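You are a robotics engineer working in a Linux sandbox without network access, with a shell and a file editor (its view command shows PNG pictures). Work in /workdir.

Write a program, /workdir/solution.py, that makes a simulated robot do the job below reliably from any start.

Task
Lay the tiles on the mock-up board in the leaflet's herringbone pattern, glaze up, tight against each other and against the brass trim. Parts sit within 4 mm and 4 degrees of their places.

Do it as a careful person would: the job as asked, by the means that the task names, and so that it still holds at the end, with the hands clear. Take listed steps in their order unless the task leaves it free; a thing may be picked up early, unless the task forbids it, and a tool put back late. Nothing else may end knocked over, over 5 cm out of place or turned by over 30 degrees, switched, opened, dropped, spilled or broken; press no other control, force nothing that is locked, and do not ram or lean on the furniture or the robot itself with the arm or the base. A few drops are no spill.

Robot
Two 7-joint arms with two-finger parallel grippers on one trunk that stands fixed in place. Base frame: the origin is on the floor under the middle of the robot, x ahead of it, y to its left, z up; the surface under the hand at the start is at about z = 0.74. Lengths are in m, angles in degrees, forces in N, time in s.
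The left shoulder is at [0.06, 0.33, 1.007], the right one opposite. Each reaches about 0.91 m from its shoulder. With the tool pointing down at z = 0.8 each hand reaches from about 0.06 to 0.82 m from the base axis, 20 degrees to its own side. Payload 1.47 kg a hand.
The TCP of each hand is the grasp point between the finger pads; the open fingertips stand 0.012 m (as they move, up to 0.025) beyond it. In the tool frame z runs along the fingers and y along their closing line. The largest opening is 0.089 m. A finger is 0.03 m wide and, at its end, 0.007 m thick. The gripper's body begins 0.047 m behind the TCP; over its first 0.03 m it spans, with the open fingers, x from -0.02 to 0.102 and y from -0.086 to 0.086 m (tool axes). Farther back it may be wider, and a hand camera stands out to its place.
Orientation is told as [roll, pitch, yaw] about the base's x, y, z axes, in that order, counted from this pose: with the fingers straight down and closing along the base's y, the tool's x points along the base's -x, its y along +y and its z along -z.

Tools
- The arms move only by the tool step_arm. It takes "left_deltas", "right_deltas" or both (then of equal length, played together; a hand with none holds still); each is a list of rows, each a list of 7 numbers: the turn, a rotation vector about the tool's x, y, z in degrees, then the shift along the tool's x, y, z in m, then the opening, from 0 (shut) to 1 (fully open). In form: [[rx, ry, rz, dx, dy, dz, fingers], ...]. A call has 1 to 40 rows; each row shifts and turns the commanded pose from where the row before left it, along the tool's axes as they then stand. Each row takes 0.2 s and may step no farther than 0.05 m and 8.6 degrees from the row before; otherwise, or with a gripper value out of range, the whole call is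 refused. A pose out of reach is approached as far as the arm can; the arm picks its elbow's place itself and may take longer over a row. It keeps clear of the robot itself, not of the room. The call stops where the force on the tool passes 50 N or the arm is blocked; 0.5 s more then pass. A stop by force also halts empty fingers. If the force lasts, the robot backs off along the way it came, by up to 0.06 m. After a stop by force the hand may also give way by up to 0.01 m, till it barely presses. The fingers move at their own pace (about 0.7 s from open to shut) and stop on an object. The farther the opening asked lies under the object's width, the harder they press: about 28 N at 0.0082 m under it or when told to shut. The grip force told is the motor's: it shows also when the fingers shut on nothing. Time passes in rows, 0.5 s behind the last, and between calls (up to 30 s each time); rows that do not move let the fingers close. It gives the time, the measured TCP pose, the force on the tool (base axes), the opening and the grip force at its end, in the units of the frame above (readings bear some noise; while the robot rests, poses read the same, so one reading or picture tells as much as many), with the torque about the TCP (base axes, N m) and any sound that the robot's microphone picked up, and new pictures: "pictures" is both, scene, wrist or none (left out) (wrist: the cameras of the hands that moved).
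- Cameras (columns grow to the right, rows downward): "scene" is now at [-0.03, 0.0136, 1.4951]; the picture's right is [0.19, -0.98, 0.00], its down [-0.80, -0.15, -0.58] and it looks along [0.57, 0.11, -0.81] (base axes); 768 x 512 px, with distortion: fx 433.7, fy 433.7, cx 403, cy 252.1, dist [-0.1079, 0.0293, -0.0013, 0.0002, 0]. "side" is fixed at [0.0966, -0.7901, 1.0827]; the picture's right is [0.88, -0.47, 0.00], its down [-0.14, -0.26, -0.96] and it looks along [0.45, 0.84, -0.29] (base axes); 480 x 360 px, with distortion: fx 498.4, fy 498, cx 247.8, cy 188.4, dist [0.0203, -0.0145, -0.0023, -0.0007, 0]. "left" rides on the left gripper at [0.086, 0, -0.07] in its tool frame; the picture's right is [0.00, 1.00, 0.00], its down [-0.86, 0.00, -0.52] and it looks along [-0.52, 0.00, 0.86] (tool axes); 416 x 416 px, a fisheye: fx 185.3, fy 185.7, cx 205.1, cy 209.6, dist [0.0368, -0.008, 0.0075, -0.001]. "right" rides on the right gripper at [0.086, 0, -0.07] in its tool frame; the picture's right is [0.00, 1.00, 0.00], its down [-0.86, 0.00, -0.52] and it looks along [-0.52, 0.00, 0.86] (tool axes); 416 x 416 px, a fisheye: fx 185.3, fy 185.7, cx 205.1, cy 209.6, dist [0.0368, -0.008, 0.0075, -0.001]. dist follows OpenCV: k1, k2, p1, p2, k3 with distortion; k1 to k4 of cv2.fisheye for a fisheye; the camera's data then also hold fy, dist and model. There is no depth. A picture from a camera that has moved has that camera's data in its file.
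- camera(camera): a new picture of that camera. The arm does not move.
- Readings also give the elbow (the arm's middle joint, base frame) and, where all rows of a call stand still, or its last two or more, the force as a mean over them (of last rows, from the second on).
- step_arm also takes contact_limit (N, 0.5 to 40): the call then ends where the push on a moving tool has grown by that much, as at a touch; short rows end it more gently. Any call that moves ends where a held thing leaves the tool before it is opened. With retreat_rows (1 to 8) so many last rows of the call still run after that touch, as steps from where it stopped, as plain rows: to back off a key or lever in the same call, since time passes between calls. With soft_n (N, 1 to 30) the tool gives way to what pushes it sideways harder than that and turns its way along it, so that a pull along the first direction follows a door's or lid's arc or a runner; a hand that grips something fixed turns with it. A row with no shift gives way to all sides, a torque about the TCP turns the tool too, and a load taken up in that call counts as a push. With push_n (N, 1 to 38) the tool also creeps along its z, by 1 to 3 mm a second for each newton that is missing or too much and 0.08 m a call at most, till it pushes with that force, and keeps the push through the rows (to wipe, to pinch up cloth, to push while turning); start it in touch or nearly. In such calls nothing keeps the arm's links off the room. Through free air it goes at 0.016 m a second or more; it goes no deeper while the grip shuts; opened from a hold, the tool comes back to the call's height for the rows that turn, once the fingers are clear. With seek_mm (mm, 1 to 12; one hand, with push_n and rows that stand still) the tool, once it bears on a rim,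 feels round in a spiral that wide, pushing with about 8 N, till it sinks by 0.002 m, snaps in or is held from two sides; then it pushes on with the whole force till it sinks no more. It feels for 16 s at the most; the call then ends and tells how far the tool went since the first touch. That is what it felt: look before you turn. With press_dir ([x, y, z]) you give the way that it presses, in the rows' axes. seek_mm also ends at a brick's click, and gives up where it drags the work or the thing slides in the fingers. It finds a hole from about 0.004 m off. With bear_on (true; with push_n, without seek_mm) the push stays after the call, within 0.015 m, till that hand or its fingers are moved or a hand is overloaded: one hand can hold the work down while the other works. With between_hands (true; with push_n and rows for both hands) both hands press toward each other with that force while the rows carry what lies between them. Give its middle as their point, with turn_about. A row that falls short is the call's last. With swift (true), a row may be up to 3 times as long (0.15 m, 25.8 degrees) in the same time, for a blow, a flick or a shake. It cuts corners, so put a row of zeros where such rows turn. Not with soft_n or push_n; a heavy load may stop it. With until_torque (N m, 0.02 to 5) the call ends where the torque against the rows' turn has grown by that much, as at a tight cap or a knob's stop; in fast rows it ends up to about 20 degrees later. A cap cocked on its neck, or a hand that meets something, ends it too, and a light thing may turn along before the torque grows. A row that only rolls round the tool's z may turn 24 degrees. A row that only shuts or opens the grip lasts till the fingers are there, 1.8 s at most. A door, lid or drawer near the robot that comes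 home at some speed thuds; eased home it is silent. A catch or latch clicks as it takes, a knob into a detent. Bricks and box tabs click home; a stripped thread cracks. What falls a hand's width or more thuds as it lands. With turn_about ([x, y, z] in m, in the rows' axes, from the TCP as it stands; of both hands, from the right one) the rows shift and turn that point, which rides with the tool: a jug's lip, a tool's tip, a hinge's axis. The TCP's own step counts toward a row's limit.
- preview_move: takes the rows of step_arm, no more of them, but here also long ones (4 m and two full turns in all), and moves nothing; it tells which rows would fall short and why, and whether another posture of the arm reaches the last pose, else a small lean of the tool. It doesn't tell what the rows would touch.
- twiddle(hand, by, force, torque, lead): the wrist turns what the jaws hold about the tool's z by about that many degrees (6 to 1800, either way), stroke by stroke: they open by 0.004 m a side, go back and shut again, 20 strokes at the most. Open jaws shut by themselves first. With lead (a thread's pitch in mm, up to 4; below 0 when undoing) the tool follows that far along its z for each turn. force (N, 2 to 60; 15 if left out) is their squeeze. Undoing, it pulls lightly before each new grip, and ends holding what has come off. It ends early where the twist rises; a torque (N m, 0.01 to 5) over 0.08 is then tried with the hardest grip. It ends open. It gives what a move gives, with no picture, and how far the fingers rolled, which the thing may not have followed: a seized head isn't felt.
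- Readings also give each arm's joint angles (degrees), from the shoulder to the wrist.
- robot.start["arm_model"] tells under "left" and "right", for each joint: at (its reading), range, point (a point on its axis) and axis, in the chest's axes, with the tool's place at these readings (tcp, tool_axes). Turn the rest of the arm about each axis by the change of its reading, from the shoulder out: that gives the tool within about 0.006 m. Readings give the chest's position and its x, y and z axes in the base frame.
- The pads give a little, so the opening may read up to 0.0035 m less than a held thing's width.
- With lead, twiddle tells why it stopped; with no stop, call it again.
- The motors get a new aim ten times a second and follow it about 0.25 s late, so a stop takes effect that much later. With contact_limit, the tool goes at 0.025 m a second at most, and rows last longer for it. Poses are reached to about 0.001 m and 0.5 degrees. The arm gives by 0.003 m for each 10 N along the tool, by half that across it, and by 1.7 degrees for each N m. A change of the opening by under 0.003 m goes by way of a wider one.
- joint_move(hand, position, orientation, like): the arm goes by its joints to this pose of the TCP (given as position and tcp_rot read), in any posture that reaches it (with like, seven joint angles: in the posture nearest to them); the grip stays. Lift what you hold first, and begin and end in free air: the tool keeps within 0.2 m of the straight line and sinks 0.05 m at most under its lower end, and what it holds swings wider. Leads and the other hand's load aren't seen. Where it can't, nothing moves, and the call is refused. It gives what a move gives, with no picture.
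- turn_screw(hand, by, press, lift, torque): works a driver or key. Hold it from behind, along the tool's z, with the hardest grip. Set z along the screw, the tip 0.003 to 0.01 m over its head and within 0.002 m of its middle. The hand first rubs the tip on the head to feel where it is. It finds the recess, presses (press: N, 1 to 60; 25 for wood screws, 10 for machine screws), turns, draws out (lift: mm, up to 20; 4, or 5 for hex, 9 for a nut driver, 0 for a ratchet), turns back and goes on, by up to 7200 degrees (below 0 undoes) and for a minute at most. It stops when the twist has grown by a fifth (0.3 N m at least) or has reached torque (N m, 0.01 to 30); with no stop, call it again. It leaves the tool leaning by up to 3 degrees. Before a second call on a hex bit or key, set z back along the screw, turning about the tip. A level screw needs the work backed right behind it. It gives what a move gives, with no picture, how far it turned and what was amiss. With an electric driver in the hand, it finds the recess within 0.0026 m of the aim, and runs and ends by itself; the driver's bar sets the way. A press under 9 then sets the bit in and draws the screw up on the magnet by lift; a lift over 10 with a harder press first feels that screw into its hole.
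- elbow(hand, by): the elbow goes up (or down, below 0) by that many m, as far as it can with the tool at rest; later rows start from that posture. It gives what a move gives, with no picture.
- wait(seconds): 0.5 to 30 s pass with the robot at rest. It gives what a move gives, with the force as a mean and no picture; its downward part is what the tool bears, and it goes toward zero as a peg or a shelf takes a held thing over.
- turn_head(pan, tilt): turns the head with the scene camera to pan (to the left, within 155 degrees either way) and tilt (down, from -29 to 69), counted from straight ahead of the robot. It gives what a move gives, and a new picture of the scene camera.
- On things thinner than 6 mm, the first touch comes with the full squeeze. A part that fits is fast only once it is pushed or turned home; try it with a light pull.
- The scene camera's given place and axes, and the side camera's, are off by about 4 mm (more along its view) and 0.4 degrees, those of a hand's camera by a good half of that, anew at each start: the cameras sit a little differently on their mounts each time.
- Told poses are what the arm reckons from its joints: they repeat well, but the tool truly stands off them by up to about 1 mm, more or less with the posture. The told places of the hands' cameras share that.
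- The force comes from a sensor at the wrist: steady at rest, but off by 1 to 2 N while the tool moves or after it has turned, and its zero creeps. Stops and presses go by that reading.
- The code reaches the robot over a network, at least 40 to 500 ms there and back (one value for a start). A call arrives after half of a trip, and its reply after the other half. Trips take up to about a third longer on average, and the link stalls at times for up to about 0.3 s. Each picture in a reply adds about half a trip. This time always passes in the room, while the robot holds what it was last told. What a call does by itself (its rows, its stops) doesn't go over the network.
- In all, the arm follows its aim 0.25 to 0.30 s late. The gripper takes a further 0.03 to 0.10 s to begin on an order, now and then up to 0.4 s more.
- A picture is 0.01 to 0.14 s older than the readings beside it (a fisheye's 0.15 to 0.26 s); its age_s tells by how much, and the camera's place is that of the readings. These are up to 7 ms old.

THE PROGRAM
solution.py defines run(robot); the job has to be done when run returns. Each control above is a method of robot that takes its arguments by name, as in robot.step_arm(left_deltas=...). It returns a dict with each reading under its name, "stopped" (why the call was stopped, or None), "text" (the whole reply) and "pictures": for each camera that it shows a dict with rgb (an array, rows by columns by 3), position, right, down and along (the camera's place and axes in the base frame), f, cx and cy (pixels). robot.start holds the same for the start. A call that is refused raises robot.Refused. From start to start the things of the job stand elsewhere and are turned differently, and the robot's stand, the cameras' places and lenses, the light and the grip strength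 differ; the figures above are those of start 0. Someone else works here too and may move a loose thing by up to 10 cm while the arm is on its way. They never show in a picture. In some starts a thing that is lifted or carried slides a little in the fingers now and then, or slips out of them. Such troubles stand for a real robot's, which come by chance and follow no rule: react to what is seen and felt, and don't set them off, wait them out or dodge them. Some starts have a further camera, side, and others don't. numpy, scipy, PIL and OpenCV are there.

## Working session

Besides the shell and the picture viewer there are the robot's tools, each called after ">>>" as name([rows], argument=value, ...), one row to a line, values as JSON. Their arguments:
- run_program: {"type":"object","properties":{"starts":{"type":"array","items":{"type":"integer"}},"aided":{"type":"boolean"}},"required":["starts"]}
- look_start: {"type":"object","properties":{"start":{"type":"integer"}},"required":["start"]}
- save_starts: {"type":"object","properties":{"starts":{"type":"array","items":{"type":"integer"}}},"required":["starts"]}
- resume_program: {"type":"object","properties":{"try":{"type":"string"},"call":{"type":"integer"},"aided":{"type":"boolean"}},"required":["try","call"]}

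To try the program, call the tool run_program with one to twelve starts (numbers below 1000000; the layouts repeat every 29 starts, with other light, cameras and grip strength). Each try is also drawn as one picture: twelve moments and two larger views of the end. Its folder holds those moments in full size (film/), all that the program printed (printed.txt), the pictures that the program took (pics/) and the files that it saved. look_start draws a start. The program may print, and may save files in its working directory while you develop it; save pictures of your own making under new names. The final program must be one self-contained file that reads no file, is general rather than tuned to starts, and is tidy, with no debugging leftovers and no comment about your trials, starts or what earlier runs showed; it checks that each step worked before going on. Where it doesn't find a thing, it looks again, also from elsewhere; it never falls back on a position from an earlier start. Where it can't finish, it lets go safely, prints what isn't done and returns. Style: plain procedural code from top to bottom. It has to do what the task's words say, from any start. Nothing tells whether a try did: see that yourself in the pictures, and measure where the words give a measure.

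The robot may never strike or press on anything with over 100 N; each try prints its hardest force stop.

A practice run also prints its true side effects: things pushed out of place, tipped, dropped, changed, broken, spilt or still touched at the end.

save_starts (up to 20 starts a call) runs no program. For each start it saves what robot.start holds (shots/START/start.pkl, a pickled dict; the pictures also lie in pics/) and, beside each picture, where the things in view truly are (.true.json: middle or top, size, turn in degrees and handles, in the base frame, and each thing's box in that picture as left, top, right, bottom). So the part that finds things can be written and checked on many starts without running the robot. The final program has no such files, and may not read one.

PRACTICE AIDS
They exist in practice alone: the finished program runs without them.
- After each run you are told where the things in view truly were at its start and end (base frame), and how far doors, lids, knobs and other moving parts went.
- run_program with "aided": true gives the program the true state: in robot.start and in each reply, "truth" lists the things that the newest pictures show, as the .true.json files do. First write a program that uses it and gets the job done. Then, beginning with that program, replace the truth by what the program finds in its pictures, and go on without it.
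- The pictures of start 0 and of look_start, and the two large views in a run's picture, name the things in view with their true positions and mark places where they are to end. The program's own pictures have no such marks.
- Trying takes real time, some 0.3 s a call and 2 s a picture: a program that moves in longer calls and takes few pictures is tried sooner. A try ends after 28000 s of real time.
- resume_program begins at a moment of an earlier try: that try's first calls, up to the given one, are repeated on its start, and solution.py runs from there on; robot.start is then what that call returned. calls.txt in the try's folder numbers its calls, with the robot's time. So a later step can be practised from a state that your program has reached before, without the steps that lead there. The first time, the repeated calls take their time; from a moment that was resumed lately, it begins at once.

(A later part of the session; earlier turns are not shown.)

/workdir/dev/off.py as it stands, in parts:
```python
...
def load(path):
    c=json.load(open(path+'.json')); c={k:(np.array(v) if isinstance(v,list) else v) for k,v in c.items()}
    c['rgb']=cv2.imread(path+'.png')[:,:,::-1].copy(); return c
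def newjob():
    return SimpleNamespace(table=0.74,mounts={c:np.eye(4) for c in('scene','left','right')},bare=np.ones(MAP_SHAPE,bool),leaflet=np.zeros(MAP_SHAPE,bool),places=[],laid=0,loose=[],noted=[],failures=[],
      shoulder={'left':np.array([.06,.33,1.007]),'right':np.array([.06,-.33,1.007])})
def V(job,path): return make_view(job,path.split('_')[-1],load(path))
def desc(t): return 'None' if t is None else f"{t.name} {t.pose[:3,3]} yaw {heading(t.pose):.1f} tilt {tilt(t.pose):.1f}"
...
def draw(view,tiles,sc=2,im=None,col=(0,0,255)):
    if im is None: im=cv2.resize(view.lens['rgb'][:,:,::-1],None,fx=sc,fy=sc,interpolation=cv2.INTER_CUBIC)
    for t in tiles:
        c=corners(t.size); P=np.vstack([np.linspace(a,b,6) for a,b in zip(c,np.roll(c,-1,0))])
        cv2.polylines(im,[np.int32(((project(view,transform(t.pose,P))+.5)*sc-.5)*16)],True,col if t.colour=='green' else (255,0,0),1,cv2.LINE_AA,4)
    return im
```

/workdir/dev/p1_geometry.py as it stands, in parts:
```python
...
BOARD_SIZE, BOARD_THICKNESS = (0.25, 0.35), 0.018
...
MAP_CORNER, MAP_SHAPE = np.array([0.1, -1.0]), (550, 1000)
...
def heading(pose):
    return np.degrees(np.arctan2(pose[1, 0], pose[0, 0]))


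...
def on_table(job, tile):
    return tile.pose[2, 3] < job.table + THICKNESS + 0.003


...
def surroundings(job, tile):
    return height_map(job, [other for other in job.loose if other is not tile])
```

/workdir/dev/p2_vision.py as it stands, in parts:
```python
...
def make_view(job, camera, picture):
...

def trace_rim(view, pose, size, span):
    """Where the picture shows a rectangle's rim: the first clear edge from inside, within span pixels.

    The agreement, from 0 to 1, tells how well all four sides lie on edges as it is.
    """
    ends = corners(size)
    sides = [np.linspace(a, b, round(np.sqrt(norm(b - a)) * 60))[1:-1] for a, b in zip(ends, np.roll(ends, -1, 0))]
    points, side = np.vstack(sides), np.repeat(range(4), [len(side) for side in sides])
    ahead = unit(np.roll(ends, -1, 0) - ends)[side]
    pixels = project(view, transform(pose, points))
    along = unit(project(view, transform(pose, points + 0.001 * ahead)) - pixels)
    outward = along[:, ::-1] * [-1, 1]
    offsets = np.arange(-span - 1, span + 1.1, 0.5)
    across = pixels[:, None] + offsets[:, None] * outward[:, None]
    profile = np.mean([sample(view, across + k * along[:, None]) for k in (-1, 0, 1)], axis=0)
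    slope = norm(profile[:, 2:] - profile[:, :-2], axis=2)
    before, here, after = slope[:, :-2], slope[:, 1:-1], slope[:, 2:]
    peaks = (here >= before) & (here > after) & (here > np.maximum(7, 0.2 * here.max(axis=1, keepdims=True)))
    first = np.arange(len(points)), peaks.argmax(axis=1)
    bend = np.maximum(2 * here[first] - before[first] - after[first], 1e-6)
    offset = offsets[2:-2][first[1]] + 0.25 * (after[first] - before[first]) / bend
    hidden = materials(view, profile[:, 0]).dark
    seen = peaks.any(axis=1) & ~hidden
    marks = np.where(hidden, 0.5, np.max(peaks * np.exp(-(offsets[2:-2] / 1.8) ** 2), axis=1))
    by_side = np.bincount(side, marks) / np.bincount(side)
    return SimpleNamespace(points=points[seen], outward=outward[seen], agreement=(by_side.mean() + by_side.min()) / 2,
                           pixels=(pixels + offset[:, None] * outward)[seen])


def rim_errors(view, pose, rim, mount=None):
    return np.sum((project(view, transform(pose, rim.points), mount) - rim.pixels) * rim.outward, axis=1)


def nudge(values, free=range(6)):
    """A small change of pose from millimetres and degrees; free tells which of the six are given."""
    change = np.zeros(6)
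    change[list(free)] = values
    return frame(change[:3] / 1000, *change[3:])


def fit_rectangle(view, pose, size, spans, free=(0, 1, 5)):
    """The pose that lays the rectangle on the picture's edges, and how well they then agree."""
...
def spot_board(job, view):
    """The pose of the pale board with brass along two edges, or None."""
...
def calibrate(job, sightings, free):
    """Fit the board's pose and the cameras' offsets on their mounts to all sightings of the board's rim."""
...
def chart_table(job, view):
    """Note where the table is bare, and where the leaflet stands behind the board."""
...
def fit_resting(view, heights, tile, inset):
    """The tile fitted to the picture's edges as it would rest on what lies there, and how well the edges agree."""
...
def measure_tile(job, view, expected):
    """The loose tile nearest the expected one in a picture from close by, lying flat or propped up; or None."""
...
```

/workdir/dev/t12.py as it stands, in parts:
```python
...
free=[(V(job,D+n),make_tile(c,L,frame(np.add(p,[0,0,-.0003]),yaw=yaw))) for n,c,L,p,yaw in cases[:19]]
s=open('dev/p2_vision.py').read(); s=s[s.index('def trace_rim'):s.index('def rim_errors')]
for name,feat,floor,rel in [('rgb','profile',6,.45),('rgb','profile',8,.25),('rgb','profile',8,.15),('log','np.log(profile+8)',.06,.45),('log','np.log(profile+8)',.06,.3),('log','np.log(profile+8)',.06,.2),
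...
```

>>> run_program(starts=[0,2], aided=true)

```text
start 0: the program ran to its end; ended at 939 s after 375 calls; force stops 0; side effects: none; picture: runs/008_start0/film.png
truly, at the start (base frame, m): green half tile middle [0.707, -0.225, 0.745], turned 16.0 degrees; white backsplash tile middle [0.668, 0.411, 0.745], turned -90.0 degrees; white backsplash tile middle [0.738, -0.105, 0.745], turned -78.0 degrees; white half tile middle [0.361, -0.058, 0.745], turned -110.0 degrees; green half tile middle [0.823, 0.387, 0.745], turned -97.0 degrees; green backsplash tile middle [0.397, 0.528, 0.745], turned -94.0 degrees; green backsplash tile middle [0.648, -0.105, 0.745], turned 101.0 degrees; green backsplash tile middle [0.391, 0.21, 0.745], turned 149.0 degrees; green half tile middle [0.541, 0.518, 0.745], turned -89.0 degrees; white half tile middle [0.425, -0.181, 0.745], turned -45.0 degrees; white backsplash tile middle [0.553, -0.143, 0.745], turned -78.0 degrees; white backsplash tile middle [0.755, 0.545, 0.745], turned -84.0 degrees; white backsplash tile middle [0.53, 0.401, 0.745], turned -54.0 degrees; green half tile middle [0.467, -0.36, 0.745], turned -87.0 degrees; green backsplash tile middle [0.656, 0.596, 0.745], turned -69.0 degrees
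truly, at the end (base frame, m): green half tile middle [0.685, 0.077, 0.763], turned 0.0 degrees; white backsplash tile middle [0.685, 0.201, 0.763], turned -90.0 degrees; white backsplash tile middle [0.636, 0.051, 0.763], turned -90.0 degrees; white half tile middle [0.586, 0.276, 0.763], turned -90.0 degrees; green half tile middle [0.536, 0.276, 0.763], turned -90.0 degrees; green backsplash tile middle [0.561, 0.026, 0.763], turned -180.0 degrees; green backsplash tile middle [0.66, 0.126, 0.763], turned 0.0 degrees; green backsplash tile middle [0.561, 0.226, 0.763], turned 180.0 degrees; green half tile middle [0.685, 0.276, 0.763], turned -90.0 degrees; white half tile middle [0.685, 0.027, 0.763], turned 0.0 degrees; white backsplash tile middle [0.586, 0.101, 0.763], turned -90.0 degrees; white backsplash tile middle [0.535, 0.151, 0.763], turned -90.0 degrees; white backsplash tile middle [0.636, 0.251, 0.763], turned -90.0 degrees; green half tile middle [0.536, 0.076, 0.763], turned -90.0 degrees; green backsplash tile middle [0.611, 0.176, 0.763], turned 0.0 degrees
_tile: green tile gap [-0.6, -2.9] 0.8 a=0.77
[911.9] laid_tile: green half tile gap [1.7, -1.3] 0.8 a=0.73
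[911.9] laid_tile: white half tile gap [0.5, -2.7] 0.2 a=0.99
[911.9] laid_tile: white tile gap [0.3, -1.1] 0.4 a=0.99
[911.9] laid_tile: white tile gap [0.8, -1.8] 0.7 a=0.99
[911.9] laid_tile: white tile gap [2.1, -2.6] 0.4 a=0.99
[914.3] play:    l n=3 [0.5172, 0.1564, 0.877] e=[-0.2, -0.5, -0.7] F=[-0.1, -0.4, -0.3] w=0.0888 f=0.0 q=[-10, 12, 32, 120, -8, 50, 65] [0.429, 60.0] PIC  
[917.5] play:    l n=12 [0.5175, 0.1568, 0.8773] e=[0.1, -0.1, -0.4] F=[0.3, 0.0, -0.2] w=0.0888 f=0.1 q=[-21, 13, 43, 120, -12, 50, -21] [0.429, -30.0] PIC  
[917.5] laid_tile: white tile gap [1.2, -2.1] 0.2 a=1.00
[917.5] laid_tile: green half tile gap [2.8, -2.1] 0.9 a=0.89
[920.4] play:    l n=11 [0.5187, 0.0841, 0.8776] e=[-0.3, -0.6, -0.1] F=[0.0, 0.0, -0.1] w=0.0888 f=0.2 q=[-3, 18, 34, 113, -13, 53, 69] [0.46, 60.0] PIC  
[923.5] play:    l n=12 [0.5188, 0.0848, 0.8768] e=[-0.2, 0.1, -0.9] F=[-0.1, -0.2, -0.1] w=0.0888 f=0.1 q=[-16, 22, 48, 113, -20, 54, -16] [0.46, -30.0] PIC  
[923.5] laid_tile: green half tile gap [2.7, -2.8] 2.3 a=0.85
[923.5] plan_push:   left lean 0 dist 0.009
[923.5] plan_push:   left lean 0 dist 0.009
[925.4] play:    l n=6 [0.496, 0.0772, 0.7969] e=[0.1, -0.5, -0.2] F=[0.2, -0.3, -0.2] w=0.0 f=19.5 q=[-15, 30, 47, 119, -32, 45, -38] [0.429, -59.49]   
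[927.3] play:    l n=6 [0.4958, 0.0772, 0.7849] e=[-0.1, -0.5, -0.2] F=[0.0, 0.3, 0.0] w=0.0 f=19.0 q=[-14, 32, 46, 119, -33, 43, -37] [0.428, -59.49]   
[927.3] feel:   dir [-0.0, -0.0, -1.0] left -0.2 False
[930.0] play:    l n=11 [0.505, 0.0767, 0.7852] e=[-6.7, -1.1, 0.1] F=[-0.9, -0.4, 0.9] w=0.0 f=19.6 q=[-13, 33, 45, 117, -33, 44, -37] [0.442, -60.374]  touch 
[930.0] feel:   dir [1.0, 0.0, 0.0] left -0.3 True
[931.4] play:    l n=4 [0.501, 0.0776, 0.8096] e=[0.0, -0.1, -0.5] F=[-0.3, 0.0, -0.1] w=0.0 f=19.4 q=[-15, 29, 48, 118, -30, 46, -39] [0.435, -59.779]   
[931.4] plan_push: None
[931.4] laid_tile: green tile gap [1.6, -1.9] 2.1 a=0.86
[932.7] play:    l n=3 [0.5011, 0.0776, 0.8564] e=[0.1, -0.1, -0.7] F=[0.2, 0.2, -0.3] w=0.0 f=19.5 q=[-19, 24, 52, 116, -24, 51, -43] [0.443, -59.779]   
[937.5] play:    l n=17 [0.1412, 0.7394, 1.0581] e=[1.2, -0.4, 1.2] F=[0.2, 0.2, 0.2] w=0.0888 f=0.0 q=[-75, -12, -3, 115, -1, 77, -78] [0.453, -78.959]   
All 15 tiles are laid and checked.
...................................................................................................

start 2: the program ran to its end; ended at 881 s after 343 calls; force stops 0; side effects: none; picture: runs/008_start2/film.png
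truly, at the start (base frame, m): green half tile middle [0.74, -0.317, 0.745], turned -160.0 degrees; white backsplash tile middle [0.714, 0.327, 0.745], turned -88.0 degrees; white backsplash tile middle [0.857, -0.206, 0.745], turned -144.0 degrees; white half tile middle [0.466, -0.092, 0.745], turned -46.0 degrees; green half tile middle [0.82, 0.398, 0.745], turned -157.0 degrees; green backsplash tile middle [0.46, 0.454, 0.745], turned 87.0 degrees; green backsplash tile middle [0.717, -0.215, 0.745], turned -84.0 degrees; green backsplash tile middle [0.467, 0.304, 0.745], turned -73.0 degrees; green half tile middle [0.556, 0.489, 0.745], turned 1.0 degrees; white half tile middle [0.647, -0.349, 0.745], turned 5.0 degrees; white backsplash tile middle [0.583, -0.207, 0.745], turned -70.0 degrees; white backsplash tile middle [0.908, 0.489, 0.745], turned 173.0 degrees; white backsplash tile middle [0.587, 0.377, 0.745], turned 117.0 degrees; green half tile middle [0.516, -0.323, 0.745], turned 68.0 degrees; green backsplash tile middle [0.712, 0.457, 0.745], turned -114.0 degrees
truly, at the end (base frame, m): green half tile middle [0.735, -0.023, 0.763], turned -180.0 degrees; white backsplash tile middle [0.735, 0.101, 0.763], turned -90.0 degrees; white backsplash tile middle [0.635, 0.002, 0.763], turned -90.0 degrees; white half tile middle [0.636, 0.176, 0.763], turned 0.0 degrees; green half tile middle [0.585, -0.023, 0.763], turned 180.0 degrees; green backsplash tile middle [0.661, 0.076, 0.763], turned 180.0 degrees; green backsplash tile middle [0.71, 0.026, 0.763], turned -180.0 degrees; green backsplash tile middle [0.611, 0.126, 0.763], turned 0.0 degrees; green half tile middle [0.735, 0.176, 0.763], turned 0.0 degrees; white half tile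 middle [0.735, -0.073, 0.763], turned 0.0 degrees; white backsplash tile middle [0.686, -0.048, 0.763], turned -90.0 degrees; white backsplash tile middle [0.585, 0.051, 0.763], turned 90.0 degrees; white backsplash tile middle [0.686, 0.151, 0.763], turned 90.0 degrees; green half tile middle [0.586, 0.176, 0.763], turned 90.0 degrees; green backsplash tile middle [0.61, -0.074, 0.763], turned 180.0 degrees
 w=0.0 f=22.4 q=[41, 55, 1, 66, -10, 52, 47] [0.604, 42.436]   
[846.5] feel:   dir [-0.0, -0.0, -1.0] left 0.4 False
[850.2] play:    l n=15 [0.6068, -0.1025, 0.7883] e=[-1.0, -4.3, 1.3] F=[-0.1, -5.3, -0.7] w=0.0 f=22.4 q=[39, 51, 1, 73, -10, 48, 46] [0.587, 40.786]   
[850.2] feel:   dir [-0.0, 1.0, 0.0] left -2.7 False
[851.6] play:    l n=4 [0.6075, -0.1022, 0.8119] e=[-0.3, 0.0, -0.1] F=[-0.4, 0.0, 0.0] w=0.0 f=22.7 q=[39, 50, 1, 72, -9, 52, 46] [0.591, 40.802]   
[853.1] play:    l n=4 [0.6074, -0.1025, 0.8673] e=[-0.4, -0.3, 0.5] F=[-0.3, 0.0, 0.0] w=0.0887 f=0.2 q=[39, 46, 2, 69, -9, 58, 45] [0.597, 40.273] PIC  
[853.1] measure_tile: #47 green tile [0.6111, -0.074, 0.7674] yaw -0.2 tilt 0.0 | true green b d=[1.1, -0.0, -0.6] yaw 180.0 tilt 0 a=0.79 off 13 gap [0.8, 0.8, 0.0] cpu 2.1
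[860.9] play:    l n=21 [0.1415, 0.7388, 1.0565] e=[1.5, -1.0, -0.5] F=[-0.1, 0.5, -0.1] w=0.0887 f=0.2 q=[-1, -32, -60, 114, -28, 84, -54] [0.453, -78.959]   
[864.0] take_stock: laid 15 loose 0 strays []
[871.5] play:    l n=19 [0.6422, 0.0587, 0.9275] e=[-0.1, -0.1, 0.1] F=[0.1, 0.1, 0.0] w=0.0887 f=0.1 q=[-2, 44, 44, 71, -30, 76, -35] [0.59, -50.0] PIC  
[874.8] play:    l n=13 [0.6422, 0.0591, 0.9275] e=[-0.1, 0.3, 0.1] F=[-0.3, 0.2, 0.1] w=0.0887 f=0.1 q=[7, 39, 27, 72, -17, 73, 59] [0.59, 50.0] PIC  
[874.8] laid_tile: green half tile gap [-0.3, 0.3] 0.1 a=0.59
[874.8] laid_tile: white tile gap [-0.2, -1.0] 0.0 a=0.99
[874.8] laid_tile: white tile gap [-0.3, -0.7] 0.3 a=0.98
[874.8] laid_tile: white half tile gap [-0.4, -0.8] 0.2 a=0.98
[874.8] laid_tile: green half tile gap [0.6, -1.1] 0.5 a=0.79
[874.8] laid_tile: green tile gap [0.7, -1.5] 0.4 a=0.66
[874.8] laid_tile: green tile gap [-2.6, -0.5] 2.1 a=0.84
[874.8] laid_tile: green tile gap [0.6, -0.8] 1.7 a=0.74
[874.8] laid_tile: green half tile gap [1.3, -0.1] 0.3 a=0.57
[874.8] laid_tile: white half tile gap [-1.3, 0.4] 0.0 a=0.98
[874.8] laid_tile: white tile gap [-0.5, -1.3] 0.3 a=0.99
[874.8] laid_tile: white tile gap [0.1, -1.3] 0.7 a=0.99
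[874.8] laid_tile: white tile gap [0.1, -0.1] 0.3 a=0.99
[874.8] laid_tile: green half tile gap [-1.4, -2.2] 0.9 a=0.80
[874.8] laid_tile: green tile gap [0.3, 1.3] 1.0 a=0.86
[879.4] play:    l n=18 [0.1389, 0.741, 1.0575] e=[-1.1, 1.2, 0.5] F=[-0.9, 0.4, 0.0] w=0.0887 f=0.1 q=[-44, -14, -31, 114, -7, 78, -73] [0.453, -78.959]   
All 15 tiles are laid and checked.
...................................................................................................
```

```bash
cd /workdir; for r in runs/008_start0 runs/008_start2; do echo == $r; grep -nE "Setback|None|COUNT|NOTE|ASIDE|drag:|calibrate|left the|tilt [1-9]" $r/printed.txt | cut -c1-260; grep "in hand" $r/printed.txt | cut -c18-80 | paste - -; done
```

```text
== runs/008_start0
8:[43.4] calibrate: 7 [0.61   0.1495 0.7575] 0.47 {'scene': [1.0, -0.3, -5.8], 'left': [-2.3, 0.0, 0.0], 'right': [-1.6, 0.8, 3.0]}
12:[48.3] calibrate: 7 [0.61   0.1495 0.7577] 0.47 {'scene': [1.1, -0.4, -6.0], 'left': [-2.3, 0.1, -0.2], 'right': [-1.6, 0.9, 2.8]}
26:Setback: the fingers did not close on the green half tile
374:[594.9] measure_tile: #33 white tile [0.5514, -0.1422, 0.7549] yaw 102.6 tilt 1.1 | true white b d=[-1.6, 0.9, 4.9] yaw -78.0 tilt 0 a=0.98 off 4
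382:Setback: the fingers did not close on the white tile
419:[661.3] choose: white tile [0.5514, -0.1422, 0.7549] yaw 102.6 tilt 1.1 
455:[718.3] drag: left lean 15 open 0.07 spot [0.741 0.573 0.75 ] cost 30.3
610:[931.4] plan_push: None
 in hand [-2.1  0.  -6.3] 0.6 deg, agree 0.75	 in hand [-1.4  0.   0.7] 0.0 deg, agree 0.90
 in hand [-0.2  0.   0.8] 0.2 deg, agree 0.90	 in hand [ 1.3  0.  -0.3] 0.8 deg, agree 0.72
 in hand [ 1.3 -0.   0.8] 1.3 deg, agree 0.72	 in hand [ 0.8  0.  -1.2] 1.5 deg, agree 0.77
 in hand [-0.5  0.  -2.1] 1.4 deg, agree 0.50	 in hand [1.9 0.  1.7] 1.0 deg, agree 0.89
 in hand [-0.9 -0.   1.7] 0.0 deg, agree 0.70	 in hand [-0.2  0.  -0.1] 0.8 deg, agree 0.86
 in hand [ 0.2  0.  -0.1] 0.8 deg, agree 0.83	 in hand [-0.   0.   0.8] 2.5 deg, agree 0.59
 in hand [1.2 0.  1.1] 0.6 deg, agree 0.76	 in hand [-0.9  0.   1.8] 0.7 deg, agree 0.54
 in hand [-0.9  0.  -0.4] 0.9 deg, agree 0.66	
== runs/008_start2
8:[41.8] calibrate: 7 [0.6604 0.0504 0.7573] 0.28 {'scene': [4.6, -2.2, -0.3], 'left': [1.2, -0.4, 0.4], 'right': [0.3, 0.5, 0.6]}
12:[47.0] calibrate: 7 [0.6604 0.0504 0.7574] 0.28 {'scene': [4.6, -2.2, -0.4], 'left': [1.2, -0.4, 0.3], 'right': [0.3, 0.5, 0.5]}
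440:[700.8] drag: left lean 55 open 0.07 spot [0.83  0.473 0.749] cost 30.8
 in hand [-0.7  0.  -1.2] 1.1 deg, agree 0.72	 in hand [ 1.3  0.  -2.1] 1.7 deg, agree 0.45
 in hand [ 1.6 -0.  -2.3] 1.7 deg, agree 0.48	 in hand [ 16.   -0.  -16.1] 10.4 deg, agree 0.47
 in hand [-0.1 -0.  -1.5] 2.0 deg, agree 0.70	 in hand [-1.9 -0.  -0.9] 1.2 deg, agree 0.77
 in hand [ 0.5  0.  -1.5] 1.0 deg, agree 0.77	 in hand [-2.9  0.  -1.2] 1.0 deg, agree 0.81
 in hand [ 0.7 -0.  -3.1] 4.7 deg, agree 0.77	 in hand [-0.7 -0.  -0.1] 0.7 deg, agree 0.93
 in hand [ 0.9 -0.   0.3] 0.3 deg, agree 0.80	 in hand [-0.8 -0.   0. ] 0.9 deg, agree 0.70
 in hand [1.2 0.  0.6] 2.2 deg, agree 0.59	 in hand [1.2 0.  1.2] 1.1 deg, agree 0.71
 in hand [-2.6  0.   1.3] 0.5 deg, agree 0.74	
```

View /workdir/runs/008_start2/film.png

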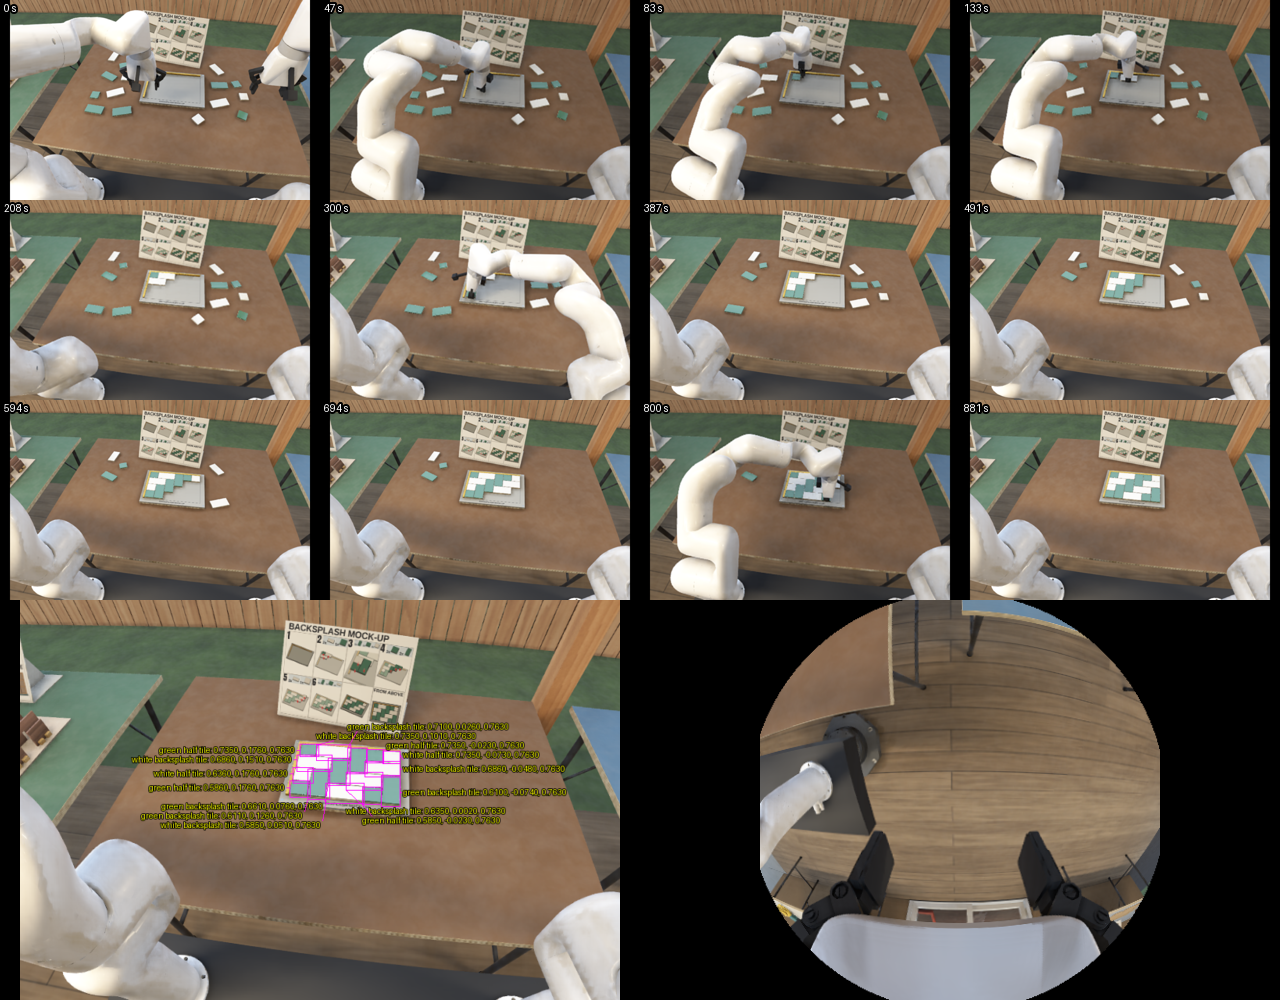

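```bash
cd /workdir; sed -n '16,30p;372,386p' runs/008_start0/printed.txt | cut -c1-200; grep -n -B3 -A8 "16\.   -0" runs/008_start2/printed.txt | cut -c1-200
cat >> dev/off.py <<'E'
def case(path):
    c=pickle.load(open(path,'rb')); job=SimpleNamespace(**c['job'])
    for k in('bare','leaflet'): setattr(job,k,np.unpackbits(getattr(job,k)).reshape(MAP_SHAPE)>0)
    views=[make_view(job,v['camera'],{**v['lens'],'rgb':cv2.imdecode(v['lens']['rgb'],1)}) for v in c['views']]
    return job,views,c['args'],c
E
cat > dev/t15.py <<'E'
exec(open('/workdir/dev/off.py').read())
job,(v,),(e,),c=case('runs/008_start0/case033.pkl'); print(desc(e)); [print('  ',desc(t),t is e) for t in job.loose]
t,a=fit_resting(v,surroundings(job,e),e,.005); print(desc(t),a)
r=measure_tile(job,v,e); print(desc(r))
im=draw(v,[t],3); cv2.imwrite('pics/z.png',im[250:900,300:950])
E
python3 dev/t15.py
```

```text
[55.3] choose: green half tile [0.5381, 0.5164, 0.7497] yaw 1.4 tilt 0.0 
[61.6] play:    l n=13 [0.5386, 0.5164, 0.8371] e=[0.5, 0.0, -0.0] F=[-0.2, -0.1, -0.1] w=0.0696 f=0.1 q=[-43, 19, 23, 117, -10, 46, -103] [0.444, -109.961] PIC  
[61.6] measure_tile: #1 green half tile [0.5408, 0.5189, 0.7497] yaw 2.9 tilt 0.0 | true green h d=[-0.2, 0.9, -0.3] yaw -89.0 tilt 0 a=0.85 off 4
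[61.6] carry: left lean 0 open 0.07 spot [0.669 0.26  0.768] cost 1.1
[63.4] play:    l n=5 [0.541, 0.5189, 0.7789] e=[0.2, 0.0, 0.5] F=[0.4, -0.3, -0.1] w=0.0696 f=0.1 q=[-41, 26, 20, 118, -14, 38, -99] [0.441, -108.55]   
[65.2] play:    l n=6 [0.5413, 0.5192, 0.7648] e=[0.5, 0.3, 0.4] F=[-0.3, 0.1, 0.0] w=0.0696 f=0.0 q=[-40, 28, 19, 118, -15, 36, -98] [0.441, -108.55]   
[65.2] feel:   dir [-0.0, -0.0, -1.0] left 0.4 False
[66.2] play:    l n=1 [0.5412, 0.5192, 0.7648] e=[0.4, 0.3, 0.4] F=[-0.2, 0.1, -0.1] w=0.0356 f=0.1 q=[-40, 28, 19, 118, -15, 36, -98] [0.441, -108.55]   
[67.0] play:    l n=1 [0.5412, 0.5192, 0.7648] e=[0.4, 0.3, 0.4] F=[-0.4, 0.1, 0.1] w=0.0356 f=0.0 q=[-40, 28, 19, 118, -15, 36, -98] [0.441, -108.55]   
[68.3] play:    l n=1 [0.5412, 0.5192, 0.7647] e=[0.4, 0.3, 0.3] F=[-0.4, 0.0, -0.1] w=0.0696 f=0.0 q=[-40, 28, 19, 118, -15, 36, -98] [0.441, -108.55]   
Setback: the fingers did not close on the green half tile
[69.9] play:    l n=5 [0.5409, 0.5188, 0.8579] e=[0.1, -0.1, 0.8] F=[-0.2, 0.0, 0.1] w=0.0696 f=0.1 q=[-43, 18, 23, 115, -9, 49, -102] [0.451, -108.55]   
[73.2] play:    l n=12 [0.1396, 0.7397, 1.0567] e=[-0.4, -0.1, -0.2] F=[-0.2, 0.2, 0.4] w=0.0888 f=0.1 q=[-74, -12, -4, 115, -1, 77, -78] [0.453, -78.959]   
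[74.1] take_stock: laid 0 loose 15 strays []
[74.1] choose: green half tile [0.5787, 0.607, 0.7497] yaw 1.9 tilt 0.0 
[588.0] choose: white tile [0.5548, -0.144, 0.7497] yaw 102.5 tilt 0.0 
[594.9] play:    r n=18 [0.5531, -0.1429, 0.8369] e=[-1.7, 1.1, -0.2] F=[-0.3, 0.3, 0.4] w=0.07 f=0.0 q=[-17, 26, 41, 113, -22, 49, -66] [0.459, 81.879] PIC  
[594.9] measure_tile: #33 white tile [0.5514, -0.1422, 0.7549] yaw 102.6 tilt 1.1 | true white b d=[-1.6, 0.9, 4.9] yaw -78.0 tilt 0 a=0.98 off 4
[594.9] carry: right lean 1 open 0.07 spot [0.621 0.036 0.768] cost 1.8
[597.0] play:    r n=4 [0.5491, -0.1414, 0.7839] e=[-2.2, 1.4, -0.7] F=[-0.2, 0.4, 0.5] w=0.07 f=0.1 q=[-16, 32, 39, 115, -28, 42, -63] [0.448, 82.162]   
[598.8] play:    r n=6 [0.5495, -0.1419, 0.7699] e=[-1.8, 0.6, -0.7] F=[-0.1, -0.1, 0.2] w=0.07 f=0.0 q=[-15, 34, 38, 115, -29, 41, -62] [0.448, 82.162]   
[598.8] feel:   dir [0.0, 0.0, -1.0] left -0.7 False
[600.1] play:    r n=1 [0.5515, -0.1409, 0.774] e=[0.2, 1.6, 3.4] F=[0.1, 0.3, 7.1] w=0.0363 f=0.1 q=[-15, 33, 38, 115, -29, 41, -62] [0.448, 82.162]   
[600.9] play:    r n=1 [0.5514, -0.1409, 0.774] e=[0.1, 1.6, 3.4] F=[0.1, 0.3, 6.8] w=0.0363 f=0.4 q=[-15, 33, 38, 115, -30, 41, -62] [0.448, 82.162]   
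[602.5] play:    r n=1 [0.551, -0.1409, 0.7743] e=[-0.3, 1.6, 3.7] F=[0.0, 0.2, 0.1] w=0.0696 f=0.0 q=[-15, 33, 38, 115, -30, 41, -62] [0.448, 82.162]   
Setback: the fingers did not close on the white tile
[604.2] play:    r n=5 [0.5489, -0.1419, 0.8567] e=[-2.4, 0.6, -0.4] F=[-0.1, 0.1, -0.1] w=0.0696 f=0.0 q=[-20, 24, 44, 113, -20, 51, -68] [0.458, 81.994]   
[608.4] play:    r n=17 [0.1391, -0.7409, 1.0574] e=[-0.9, -0.7, 0.5] F=[0.4, -0.3, -0.7] w=0.0888 f=0.0 q=[-78, -12, -1, 115, 0, 77, -79] [0.453, 78.959]   
[609.3] take_stock: laid 10 loose 5 strays []
[609.3] choose: white tile [0.7401, -0.1046, 0.7497] yaw 102.9 tilt 0.0 
121-[224.2] feel:   dir [-0.0, -0.0, -1.0] left 0.1 False
122-[225.2] play:    l n=1 [0.465, -0.0925, 0.7643] e=[0.2, -0.3, 0.2] F=[0.2, 0.5, -0.2] w=0.0497 f=28.2 q=[10, 48, 44, 98, -40, 52, -65] [0.509, -89.876]   
123-[229.1] play:    l n=16 [0.6213, 0.161, 0.8103] e=[0.7, 0.6, 0.5] F=[-0.3, 0.2, -1.3] w=0.0497 f=27.6 q=[-13, 39, 36, 98, -28, 53, -56] [0.512, -72.903] PIC  
124:[] fit_rectangle: in hand [ 16.   -0.  -16.1] 10.4 deg, agree 0.47
125-[230.2] play:    l n=2 [0.6211, 0.1446, 0.8095] e=[0.4, 0.3, -0.3] F=[-0.3, 0.5, -1.1] w=0.0497 f=28.5 q=[-11, 40, 36, 96, -28, 53, -54] [0.517, -71.418]   
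126-[233.6] play:    l n=14 [0.6209, 0.1447, 0.79] e=[0.2, 0.4, -0.2] F=[0.3, 0.3, -0.5] w=0.0497 f=27.5 q=[-11, 41, 35, 97, -29, 51, -54] [0.515, -71.418]   
127-[233.6] feel:   dir [-0.0, -0.0, -1.0] left -12.2 False
128-[234.7] play:    l n=1 [0.6209, 0.1447, 0.79] e=[0.2, 0.4, -0.2] F=[0.3, 0.3, 0.0] w=0.0563 f=0.1 q=[-11, 41, 35, 97, -29, 51, -54] [0.515, -71.418]   
129-[236.3] play:    l n=5 [0.621, 0.1443, 0.8425] e=[0.3, -0.0, 0.7] F=[0.1, 0.0, -0.2] w=0.0563 f=0.0 q=[-13, 37, 39, 95, -27, 57, -55] [0.521, -71.418] PIC  
130-[236.3] measure_tile: #11 white half tile [0.6202, 0.1447, 0.7674] yaw 0.0 tilt 0.0 | true white h d=[-0.8, -1.3, -0.6] yaw 0.0 tilt 0 a=0.96 off 16 gap [15.5, 30.6, 0.0] cpu 2.5
131-[236.3] plan_push:   left lean 0 dist 0.036
132-[242.2] play:    l n=13 [0.621, 0.1071, 0.7976] e=[0.6, -0.5, 0.8] F=[0.0, 0.1, -0.6] w=0.0 f=19.8 q=[6, 39, 19, 94, -15, 50, 31] [0.528, 21.908]   
white tile [ 0.5548 -0.144   0.7497] yaw 102.5 tilt 0.0
   white tile [0.7523 0.544  0.7497] yaw 96.2 tilt 0.0 False
   white tile [ 0.5548 -0.144   0.7497] yaw 102.5 tilt 0.0 True
   white tile [ 0.7401 -0.1046  0.7497] yaw 102.9 tilt 0.0 False
   green tile [0.3945 0.5256 0.7497] yaw 86.0 tilt 0.0 False
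   green half tile [ 0.4715 -0.3631  0.7497] yaw 3.2 tilt 0.0 False
white tile [ 0.5518 -0.1439  0.7497] yaw 102.7 tilt 0.0 0.6402126186953743
white tile [ 0.5514 -0.1422  0.7549] yaw 102.6 tilt 1.1
```

View /workdir/pics/z.png

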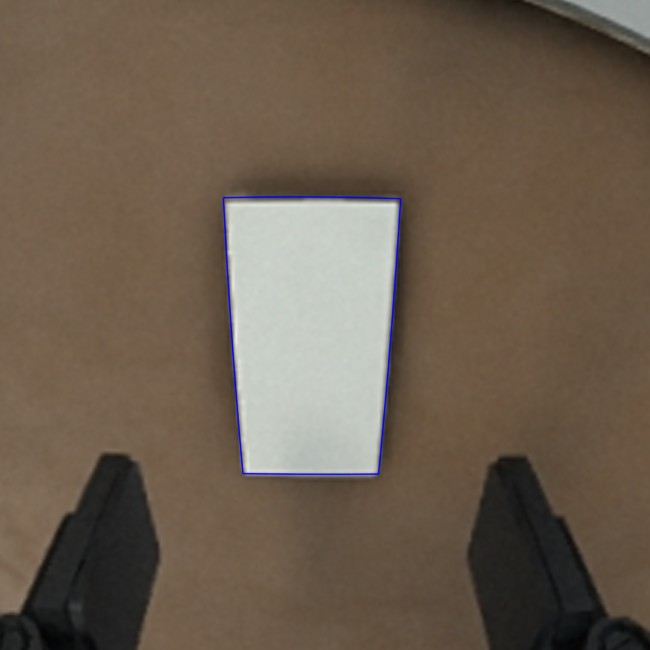

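```bash
cd /workdir; cat > dev/t16.py <<'E'
exec(open('/workdir/dev/off.py').read())
for run in sys.argv[1:]:
  print(run)
  for f in sorted(glob.glob(run+'/case*.pkl')):
    job,(v,),(e,),c=case(f)
    t,a=fit_resting(v,surroundings(job,e),e,.005)
    if not on_table(job,t) or a<.4: continue
    pose=t.pose; size=np.array(t.face)
    for span in (4,3):
        rim=trace_rim(v,pose,size,span)
        def err(x):
            r=SimpleNamespace(**vars(rim)); r.points=rim.points*[1+x[3]/1e3/size[0],1+x[4]/1e3/size[1],1]
            return rim_errors(v,pose@nudge(x[:3],(0,1,5)),r)
        g=least_squares(err,np.zeros(5),loss='cauchy'); pose=pose@nudge(g.x[:3],(0,1,5)); size=size+g.x[3:]/1e3
    q,_=fit_rectangle(v,t.pose,t.face,(4,3),(0,1,2,5))
    print(f[-7:-4],v.camera,f'{t.name:16}',np.round(size*1e3,1),f'a {a:.2f} dz {(q-t.pose)[2,3]*1e3:.1f}')
E
python3 dev/t16.py runs/008_start0 runs/008_start2
```

```text
runs/008_start0
001 left green half tile  [47.6 48. ] a 0.85 dz 2.1
002 left green half tile  [46.5 47.2] a 0.94 dz -0.9
005 left white tile       [98.2 48.3] a 0.89 dz 2.5
008 left white tile       [97. 48.] a 0.95 dz 0.4
011 left white half tile  [47.2 48.2] a 0.95 dz 2.1
014 left green half tile  [48.7 48. ] a 0.85 dz 4.3
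017 left green tile       [96.5 46.9] a 0.94 dz -1.1
020 left green tile       [96.7 46.1] a 0.87 dz -1.1
023 right green tile       [99.7 47.6] a 0.60 dz 4.1
026 right green half tile  [47.4 48. ] a 0.79 dz 2.6
029 left white half tile  [47.8 48. ] a 0.94 dz 2.5
033 right white tile       [99.5 48.9] a 0.64 dz 4.4
034 left white tile       [96.4 47.6] a 0.97 dz -0.7
037 right white tile       [99.4 48.9] a 0.69 dz 4.1
040 left white tile       [98.3 48. ] a 0.93 dz 2.3
041 left white tile       [97.1 47.6] a 0.98 dz 0.2
042 left white tile       [97.3 48.1] a 0.94 dz 1.5
045 right green half tile  [46.7 47.7] a 0.80 dz 0.1
048 left green tile       [97.1 47.9] a 0.88 dz 0.0
runs/008_start2
001 left green half tile  [48.1 47.3] a 0.82 dz 1.2
004 left white tile       [97.5 48.2] a 0.93 dz 1.3
007 left white tile       [97.3 48. ] a 0.94 dz 1.1
010 left white half tile  [47.8 48.2] a 0.91 dz 2.7
014 right green half tile  [45.  48.4] a 0.92 dz 1.5
017 left green tile       [97.2 47.7] a 0.92 dz 0.2
020 left green tile       [97.1 48. ] a 0.90 dz 0.6
023 right green tile       [96.3 47.7] a 0.85 dz -1.0
026 right green half tile  [47.1 46.4] a 0.93 dz -1.5
029 right white half tile  [48.  47.7] a 0.94 dz 2.1
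032 right white tile       [96.9 47.8] a 0.97 dz 0.4
035 right white tile       [98.2 48.3] a 0.89 dz 2.7
038 left white tile       [98.2 48.6] a 0.91 dz 3.2
039 left white tile       [98.7 48.7] a 0.88 dz 4.3
042 left green half tile  [48.2 48.4] a 0.84 dz 4.2
045 left green tile       [97.4 48.6] a 0.80 dz 1.9
```

```bash
cd /workdir; cat > dev/t17.py <<'E'
exec(open('/workdir/dev/off.py').read())
s0=open('dev/p2_vision.py').read(); s0=s0[s0.index('def trace_rim'):s0.index('def rim_errors')]
for run in sys.argv[1:]:
  names=[f[:-4] for f in sorted(glob.glob(run+'/pics/*.png')) if '000_' not in f][:7]
  for rel in (.2,.45):
    exec(s0.replace('7, 0.2 *',f'7, {rel} *'))
    job=newjob(); S=[]
    for n in names:
        v=V(job,n); b=spot_board(job,v); S.append((v,b))
        if len(S)==1: job.board=b; chart_table(job,v)
    job.board[2,3]=.7577; calibrate(job,S,(0,1,5))
    print(run,rel,job.board[:3,3],round(heading(job.board),2),'each',[round(heading(b),2).item() for v,b in S])
    print('    rms',[np.round(np.sqrt(np.mean(rim_errors(v,job.board,trace_rim(v,b,BOARD_SIZE,2),job.mounts[v.camera])**2)),2).item() for v,b in S],[ (np.round(m[:3,3]*1e3,1),np.round(Rotation.from_matrix(m[:3,:3]).as_rotvec(degrees=True),2)) for c,m in job.mounts.items() if c!='scene'])
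E
python3 dev/t17.py runs/007_start0 runs/008_start0 runs/008_start2 | sed 's/array//g'; head -7 runs/008_start0/printed.txt | cut -c1-170
```

```text
runs/007_start0 0.2 [0.6096 0.1494 0.7577] -0.0 each [0.41, -0.32, 1.65, 0.04, 0.14, 0.01, -0.04]
    rms [0.4, 0.62, 1.54, 2.56, 0.62, 0.39, 0.49] [(([-1.4,  1.1, -0.1]), ([-0.05,  0.18,  0.22])), (([ 5.8,  4.2, -2.1]), ([ 0.75, -0.54, -0.32]))]
runs/007_start0 0.45 [0.6101 0.1499 0.7577] 0.64 each [0.43, -0.27, 0.07, -0.23, 0.14, 0.02, -0.04]
    rms [0.24, 1.52, 0.9, 1.02, 0.49, 0.32, 0.4] [(([-2.6,  0.5, -0.4]), ([-0.11,  0.54, -0.32])), (([-3.6,  0.9,  3.4]), ([ 0.04,  1.17, -0.44]))]
runs/008_start0 0.2 [0.61   0.1495 0.7577] 0.49 each [0.4, -0.35, -0.14, 0.03, 0.04, 0.0, -0.06]
    rms [0.43, 1.36, 0.92, 1.08, 0.3, 0.28, 0.38] [(([-2.3,  0.2, -0.2]), ([-0.18,  0.47, -0.24])), (([-1.7,  0.9,  2.8]), ([ 0.04,  0.69, -0.54]))]
runs/008_start0 0.45 [0.6101 0.1497 0.7577] 0.44 each [0.43, -0.33, -0.17, -0.08, 0.03, 0.0, -0.07]
    rms [0.24, 1.33, 0.88, 0.59, 0.25, 0.24, 0.32] [(([-2.1,  0. , -0.2]), ([-0.21,  0.41, -0.22])), (([-3.5,  1.4,  3.5]), ([ 0.19,  0.98, -0.32]))]
runs/008_start2 0.2 [0.6604 0.0504 0.7577] 0.28 each [0.39, -0.13, -0.11, -0.15, -0.01, -0.22, -0.06]
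    rms [0.19, 0.53, 0.36, 0.24, 0.36, 0.27, 0.34] [(([ 1.2, -0.2,  0. ]), ([-0.1 ,  0.27, -0.26])), (([0.3, 0.7, 0.2]), ([ 0.1 ,  0.24, -0.38]))]
runs/008_start2 0.45 [0.6604 0.0504 0.7577] 0.28 each [0.39, -0.14, -0.11, -0.15, -0.01, -0.21, -0.06]
    rms [0.19, 0.53, 0.36, 0.24, 0.36, 0.27, 0.34] [(([ 1.2, -0.2,  0. ]), ([-0.1 ,  0.26, -0.26])), (([0.3, 0.7, 0.2]), ([ 0.1 ,  0.24, -0.37]))]
[16.6] play:    r n=28 [0.5725, 0.1167, 0.9489] e=[0.1, -0.1, 0.9] F=[0.5, -0.5, 0.2] w=0.0888 f=0.0 q=[23, 55, 45, 46, -35, 88, -78] [0.633, 90.0] PIC  
[20.3] play:    r n=12 [0.5724, 0.1167, 0.9489] e=[0.0, -0.1, 0.9] F=[0.5, -0.7, -1.1] w=0.0888 f=0.0 q=[26, 52, 34, 48, -26, 86, 10] [0.633, 0.0] PIC  
[23.9] play:    r n=12 [0.5725, 0.1166, 0.9492] e=[0.1, -0.2, 1.2] F=[1.0, -0.5, -1.0] w=0.0888 f=0.1 q=[32, 50, 19, 48, -14, 84, 95] [0.633, -90.0] PIC  
[29.5] play:    r n=21 [0.1405, -0.7408, 1.0587] e=[0.5, -0.6, 1.8] F=[0.7, -0.7, -1.3] w=0.0888 f=0.1 q=[-12, -24, -55, 114, -20, 81, -61] [0.453, 78.959]   
[36.0] play:    l n=19 [0.5892, 0.1534, 0.9481] e=[0.4, -0.6, 0.1] F=[-0.5, 0.6, 1.1] w=0.0888 f=0.1 q=[-18, 23, 44, 97, -17, 67, -79] [0.517, -90.0] PIC  
[39.7] play:    l n=12 [0.5887, 0.1546, 0.9489] e=[-0.1, 0.6, 0.9] F=[-0.5, 0.9, 1.2] w=0.0888 f=0.0 q=[-8, 20, 31, 97, -11, 66, 7] [0.517, 0.0] PIC  
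[43.4] play:    l n=12 [0.5887, 0.1543, 0.9489] e=[-0.1, 0.3, 0.9] F=[-0.2, 0.6, 0.9] w=0.0888 f=0.1 q=[3, 18, 18, 98, -6, 65, 94] [0.517, 90.0] PIC  
```

```bash
cd /workdir; cat > dev/t18.py <<'E'
exec(open('/workdir/dev/off.py').read())
ims=[]
for run in sys.argv[1:]:
  names=[f[:-4] for f in sorted(glob.glob(run+'/pics/*.png')) if '000_' not in f][:7]
  job=newjob(); S=[]
  for n in names:
    v=V(job,n); b=spot_board(job,v); S.append((v,b))
    if len(S)==1: job.board=b; chart_table(job,v); continue
    b6,a6=fit_rectangle(v,b,BOARD_SIZE,(4,3,2),range(6)); e=rim_errors(v,b6,trace_rim(v,b6,BOARD_SIZE,2))
    print(n[-9:],b[:3,3],round(trace_rim(v,b,BOARD_SIZE,3).agreement,2),'|',b6[:3,3],Rotation.from_matrix(b6[:3,:3]).as_rotvec(degrees=True).round(2),round(a6,2),'rms',e.std().round(2),{k:v.lens[k] for k in('f','fy','cx','cy')})
    if v.camera=='right' and len(ims)<3:
        im=cv2.resize(v.lens['rgb'][:,:,::-1],None,fx=2,fy=2,interpolation=cv2.INTER_CUBIC); rim=trace_rim(v,b,BOARD_SIZE,2)
        for q in rim.pixels: cv2.circle(im,tuple(np.int32((q+.5)*2).tolist()),1,(0,0,255),-1)
        ims.append(im[60:620,140:700])
cv2.imwrite('pics/z.png',np.hstack(ims))
E
python3 dev/t18.py runs/008_start0 runs/008_start2
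```

```text
005_right [0.6081 0.146  0.758 ] 0.92 | [0.608  0.1461 0.7569] [-0.01 -0.27 -0.35] 0.94 rms 0.19 {'f': 185.3, 'fy': 185.7, 'cx': 205.1, 'cy': 209.6}
007_right [0.6132 0.1493 0.758 ] 0.4 | [0.614  0.1421 0.7555] [ 2.28 -0.58  0.68] 0.65 rms 0.7 {'f': 185.3, 'fy': 185.7, 'cx': 205.1, 'cy': 209.6}
008_right [0.6112 0.1475 0.758 ] 0.63 | [0.6056 0.1446 0.7493] [ 0.45 -0.24 -0.1 ] 0.97 rms 0.29 {'f': 185.3, 'fy': 185.7, 'cx': 205.1, 'cy': 209.6}
/013_left [0.6093 0.1491 0.758 ] 0.93 | [0.6075 0.1498 0.7541] [-1.67 -1.03  0.47] 0.76 rms 0.74 {'f': 185.3, 'fy': 185.7, 'cx': 205.1, 'cy': 209.6}
/015_left [0.6107 0.1498 0.758 ] 0.94 | [0.6118 0.1503 0.7523] [-2.01  0.1  -0.41] 0.7 rms 0.59 {'f': 185.3, 'fy': 185.7, 'cx': 205.1, 'cy': 209.6}
/016_left [0.6106 0.1512 0.758 ] 0.94 | [0.6104 0.1509 0.7573] [ 0.31 -0.19 -0.07] 0.99 rms 0.11 {'f': 185.3, 'fy': 185.7, 'cx': 205.1, 'cy': 209.6}
005_right [0.66   0.0487 0.758 ] 0.95 | [0.6601 0.0484 0.7553] [-0.2   2.81 -0.24] 0.73 rms 0.78 {'f': 185.3, 'fy': 185.7, 'cx': 205.1, 'cy': 209.6}
007_right [0.6603 0.0517 0.758 ] 0.94 | [0.6602 0.0518 0.7571] [-0.02 -0.12 -0.12] 1.0 rms 0.18 {'f': 185.3, 'fy': 185.7, 'cx': 205.1, 'cy': 209.6}
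008_right [0.6613 0.0501 0.758 ] 0.97 | [0.6614 0.0503 0.755 ] [-1.26  0.32 -0.04] 0.84 rms 0.58 {'f': 185.3, 'fy': 185.7, 'cx': 205.1, 'cy': 209.6}
/013_left [0.6621 0.0494 0.758 ] 0.94 | [0.6601 0.0461 0.7509] [ 0.24  0.52 -0.05] 0.75 rms 0.46 {'f': 185.3, 'fy': 185.7, 'cx': 205.1, 'cy': 209.6}
/015_left [0.6613 0.0519 0.758 ] 0.96 | [0.6611 0.0516 0.7573] [ 0.1  -0.12 -0.21] 0.99 rms 0.13 {'f': 185.3, 'fy': 185.7, 'cx': 205.1, 'cy': 209.6}
/016_left [0.658  0.0523 0.758 ] 0.98 | [0.6583 0.0523 0.7577] [ 0.03  0.27 -0.03] 0.99 rms 0.14 {'f': 185.3, 'fy': 185.7, 'cx': 205.1, 'cy': 209.6}
```

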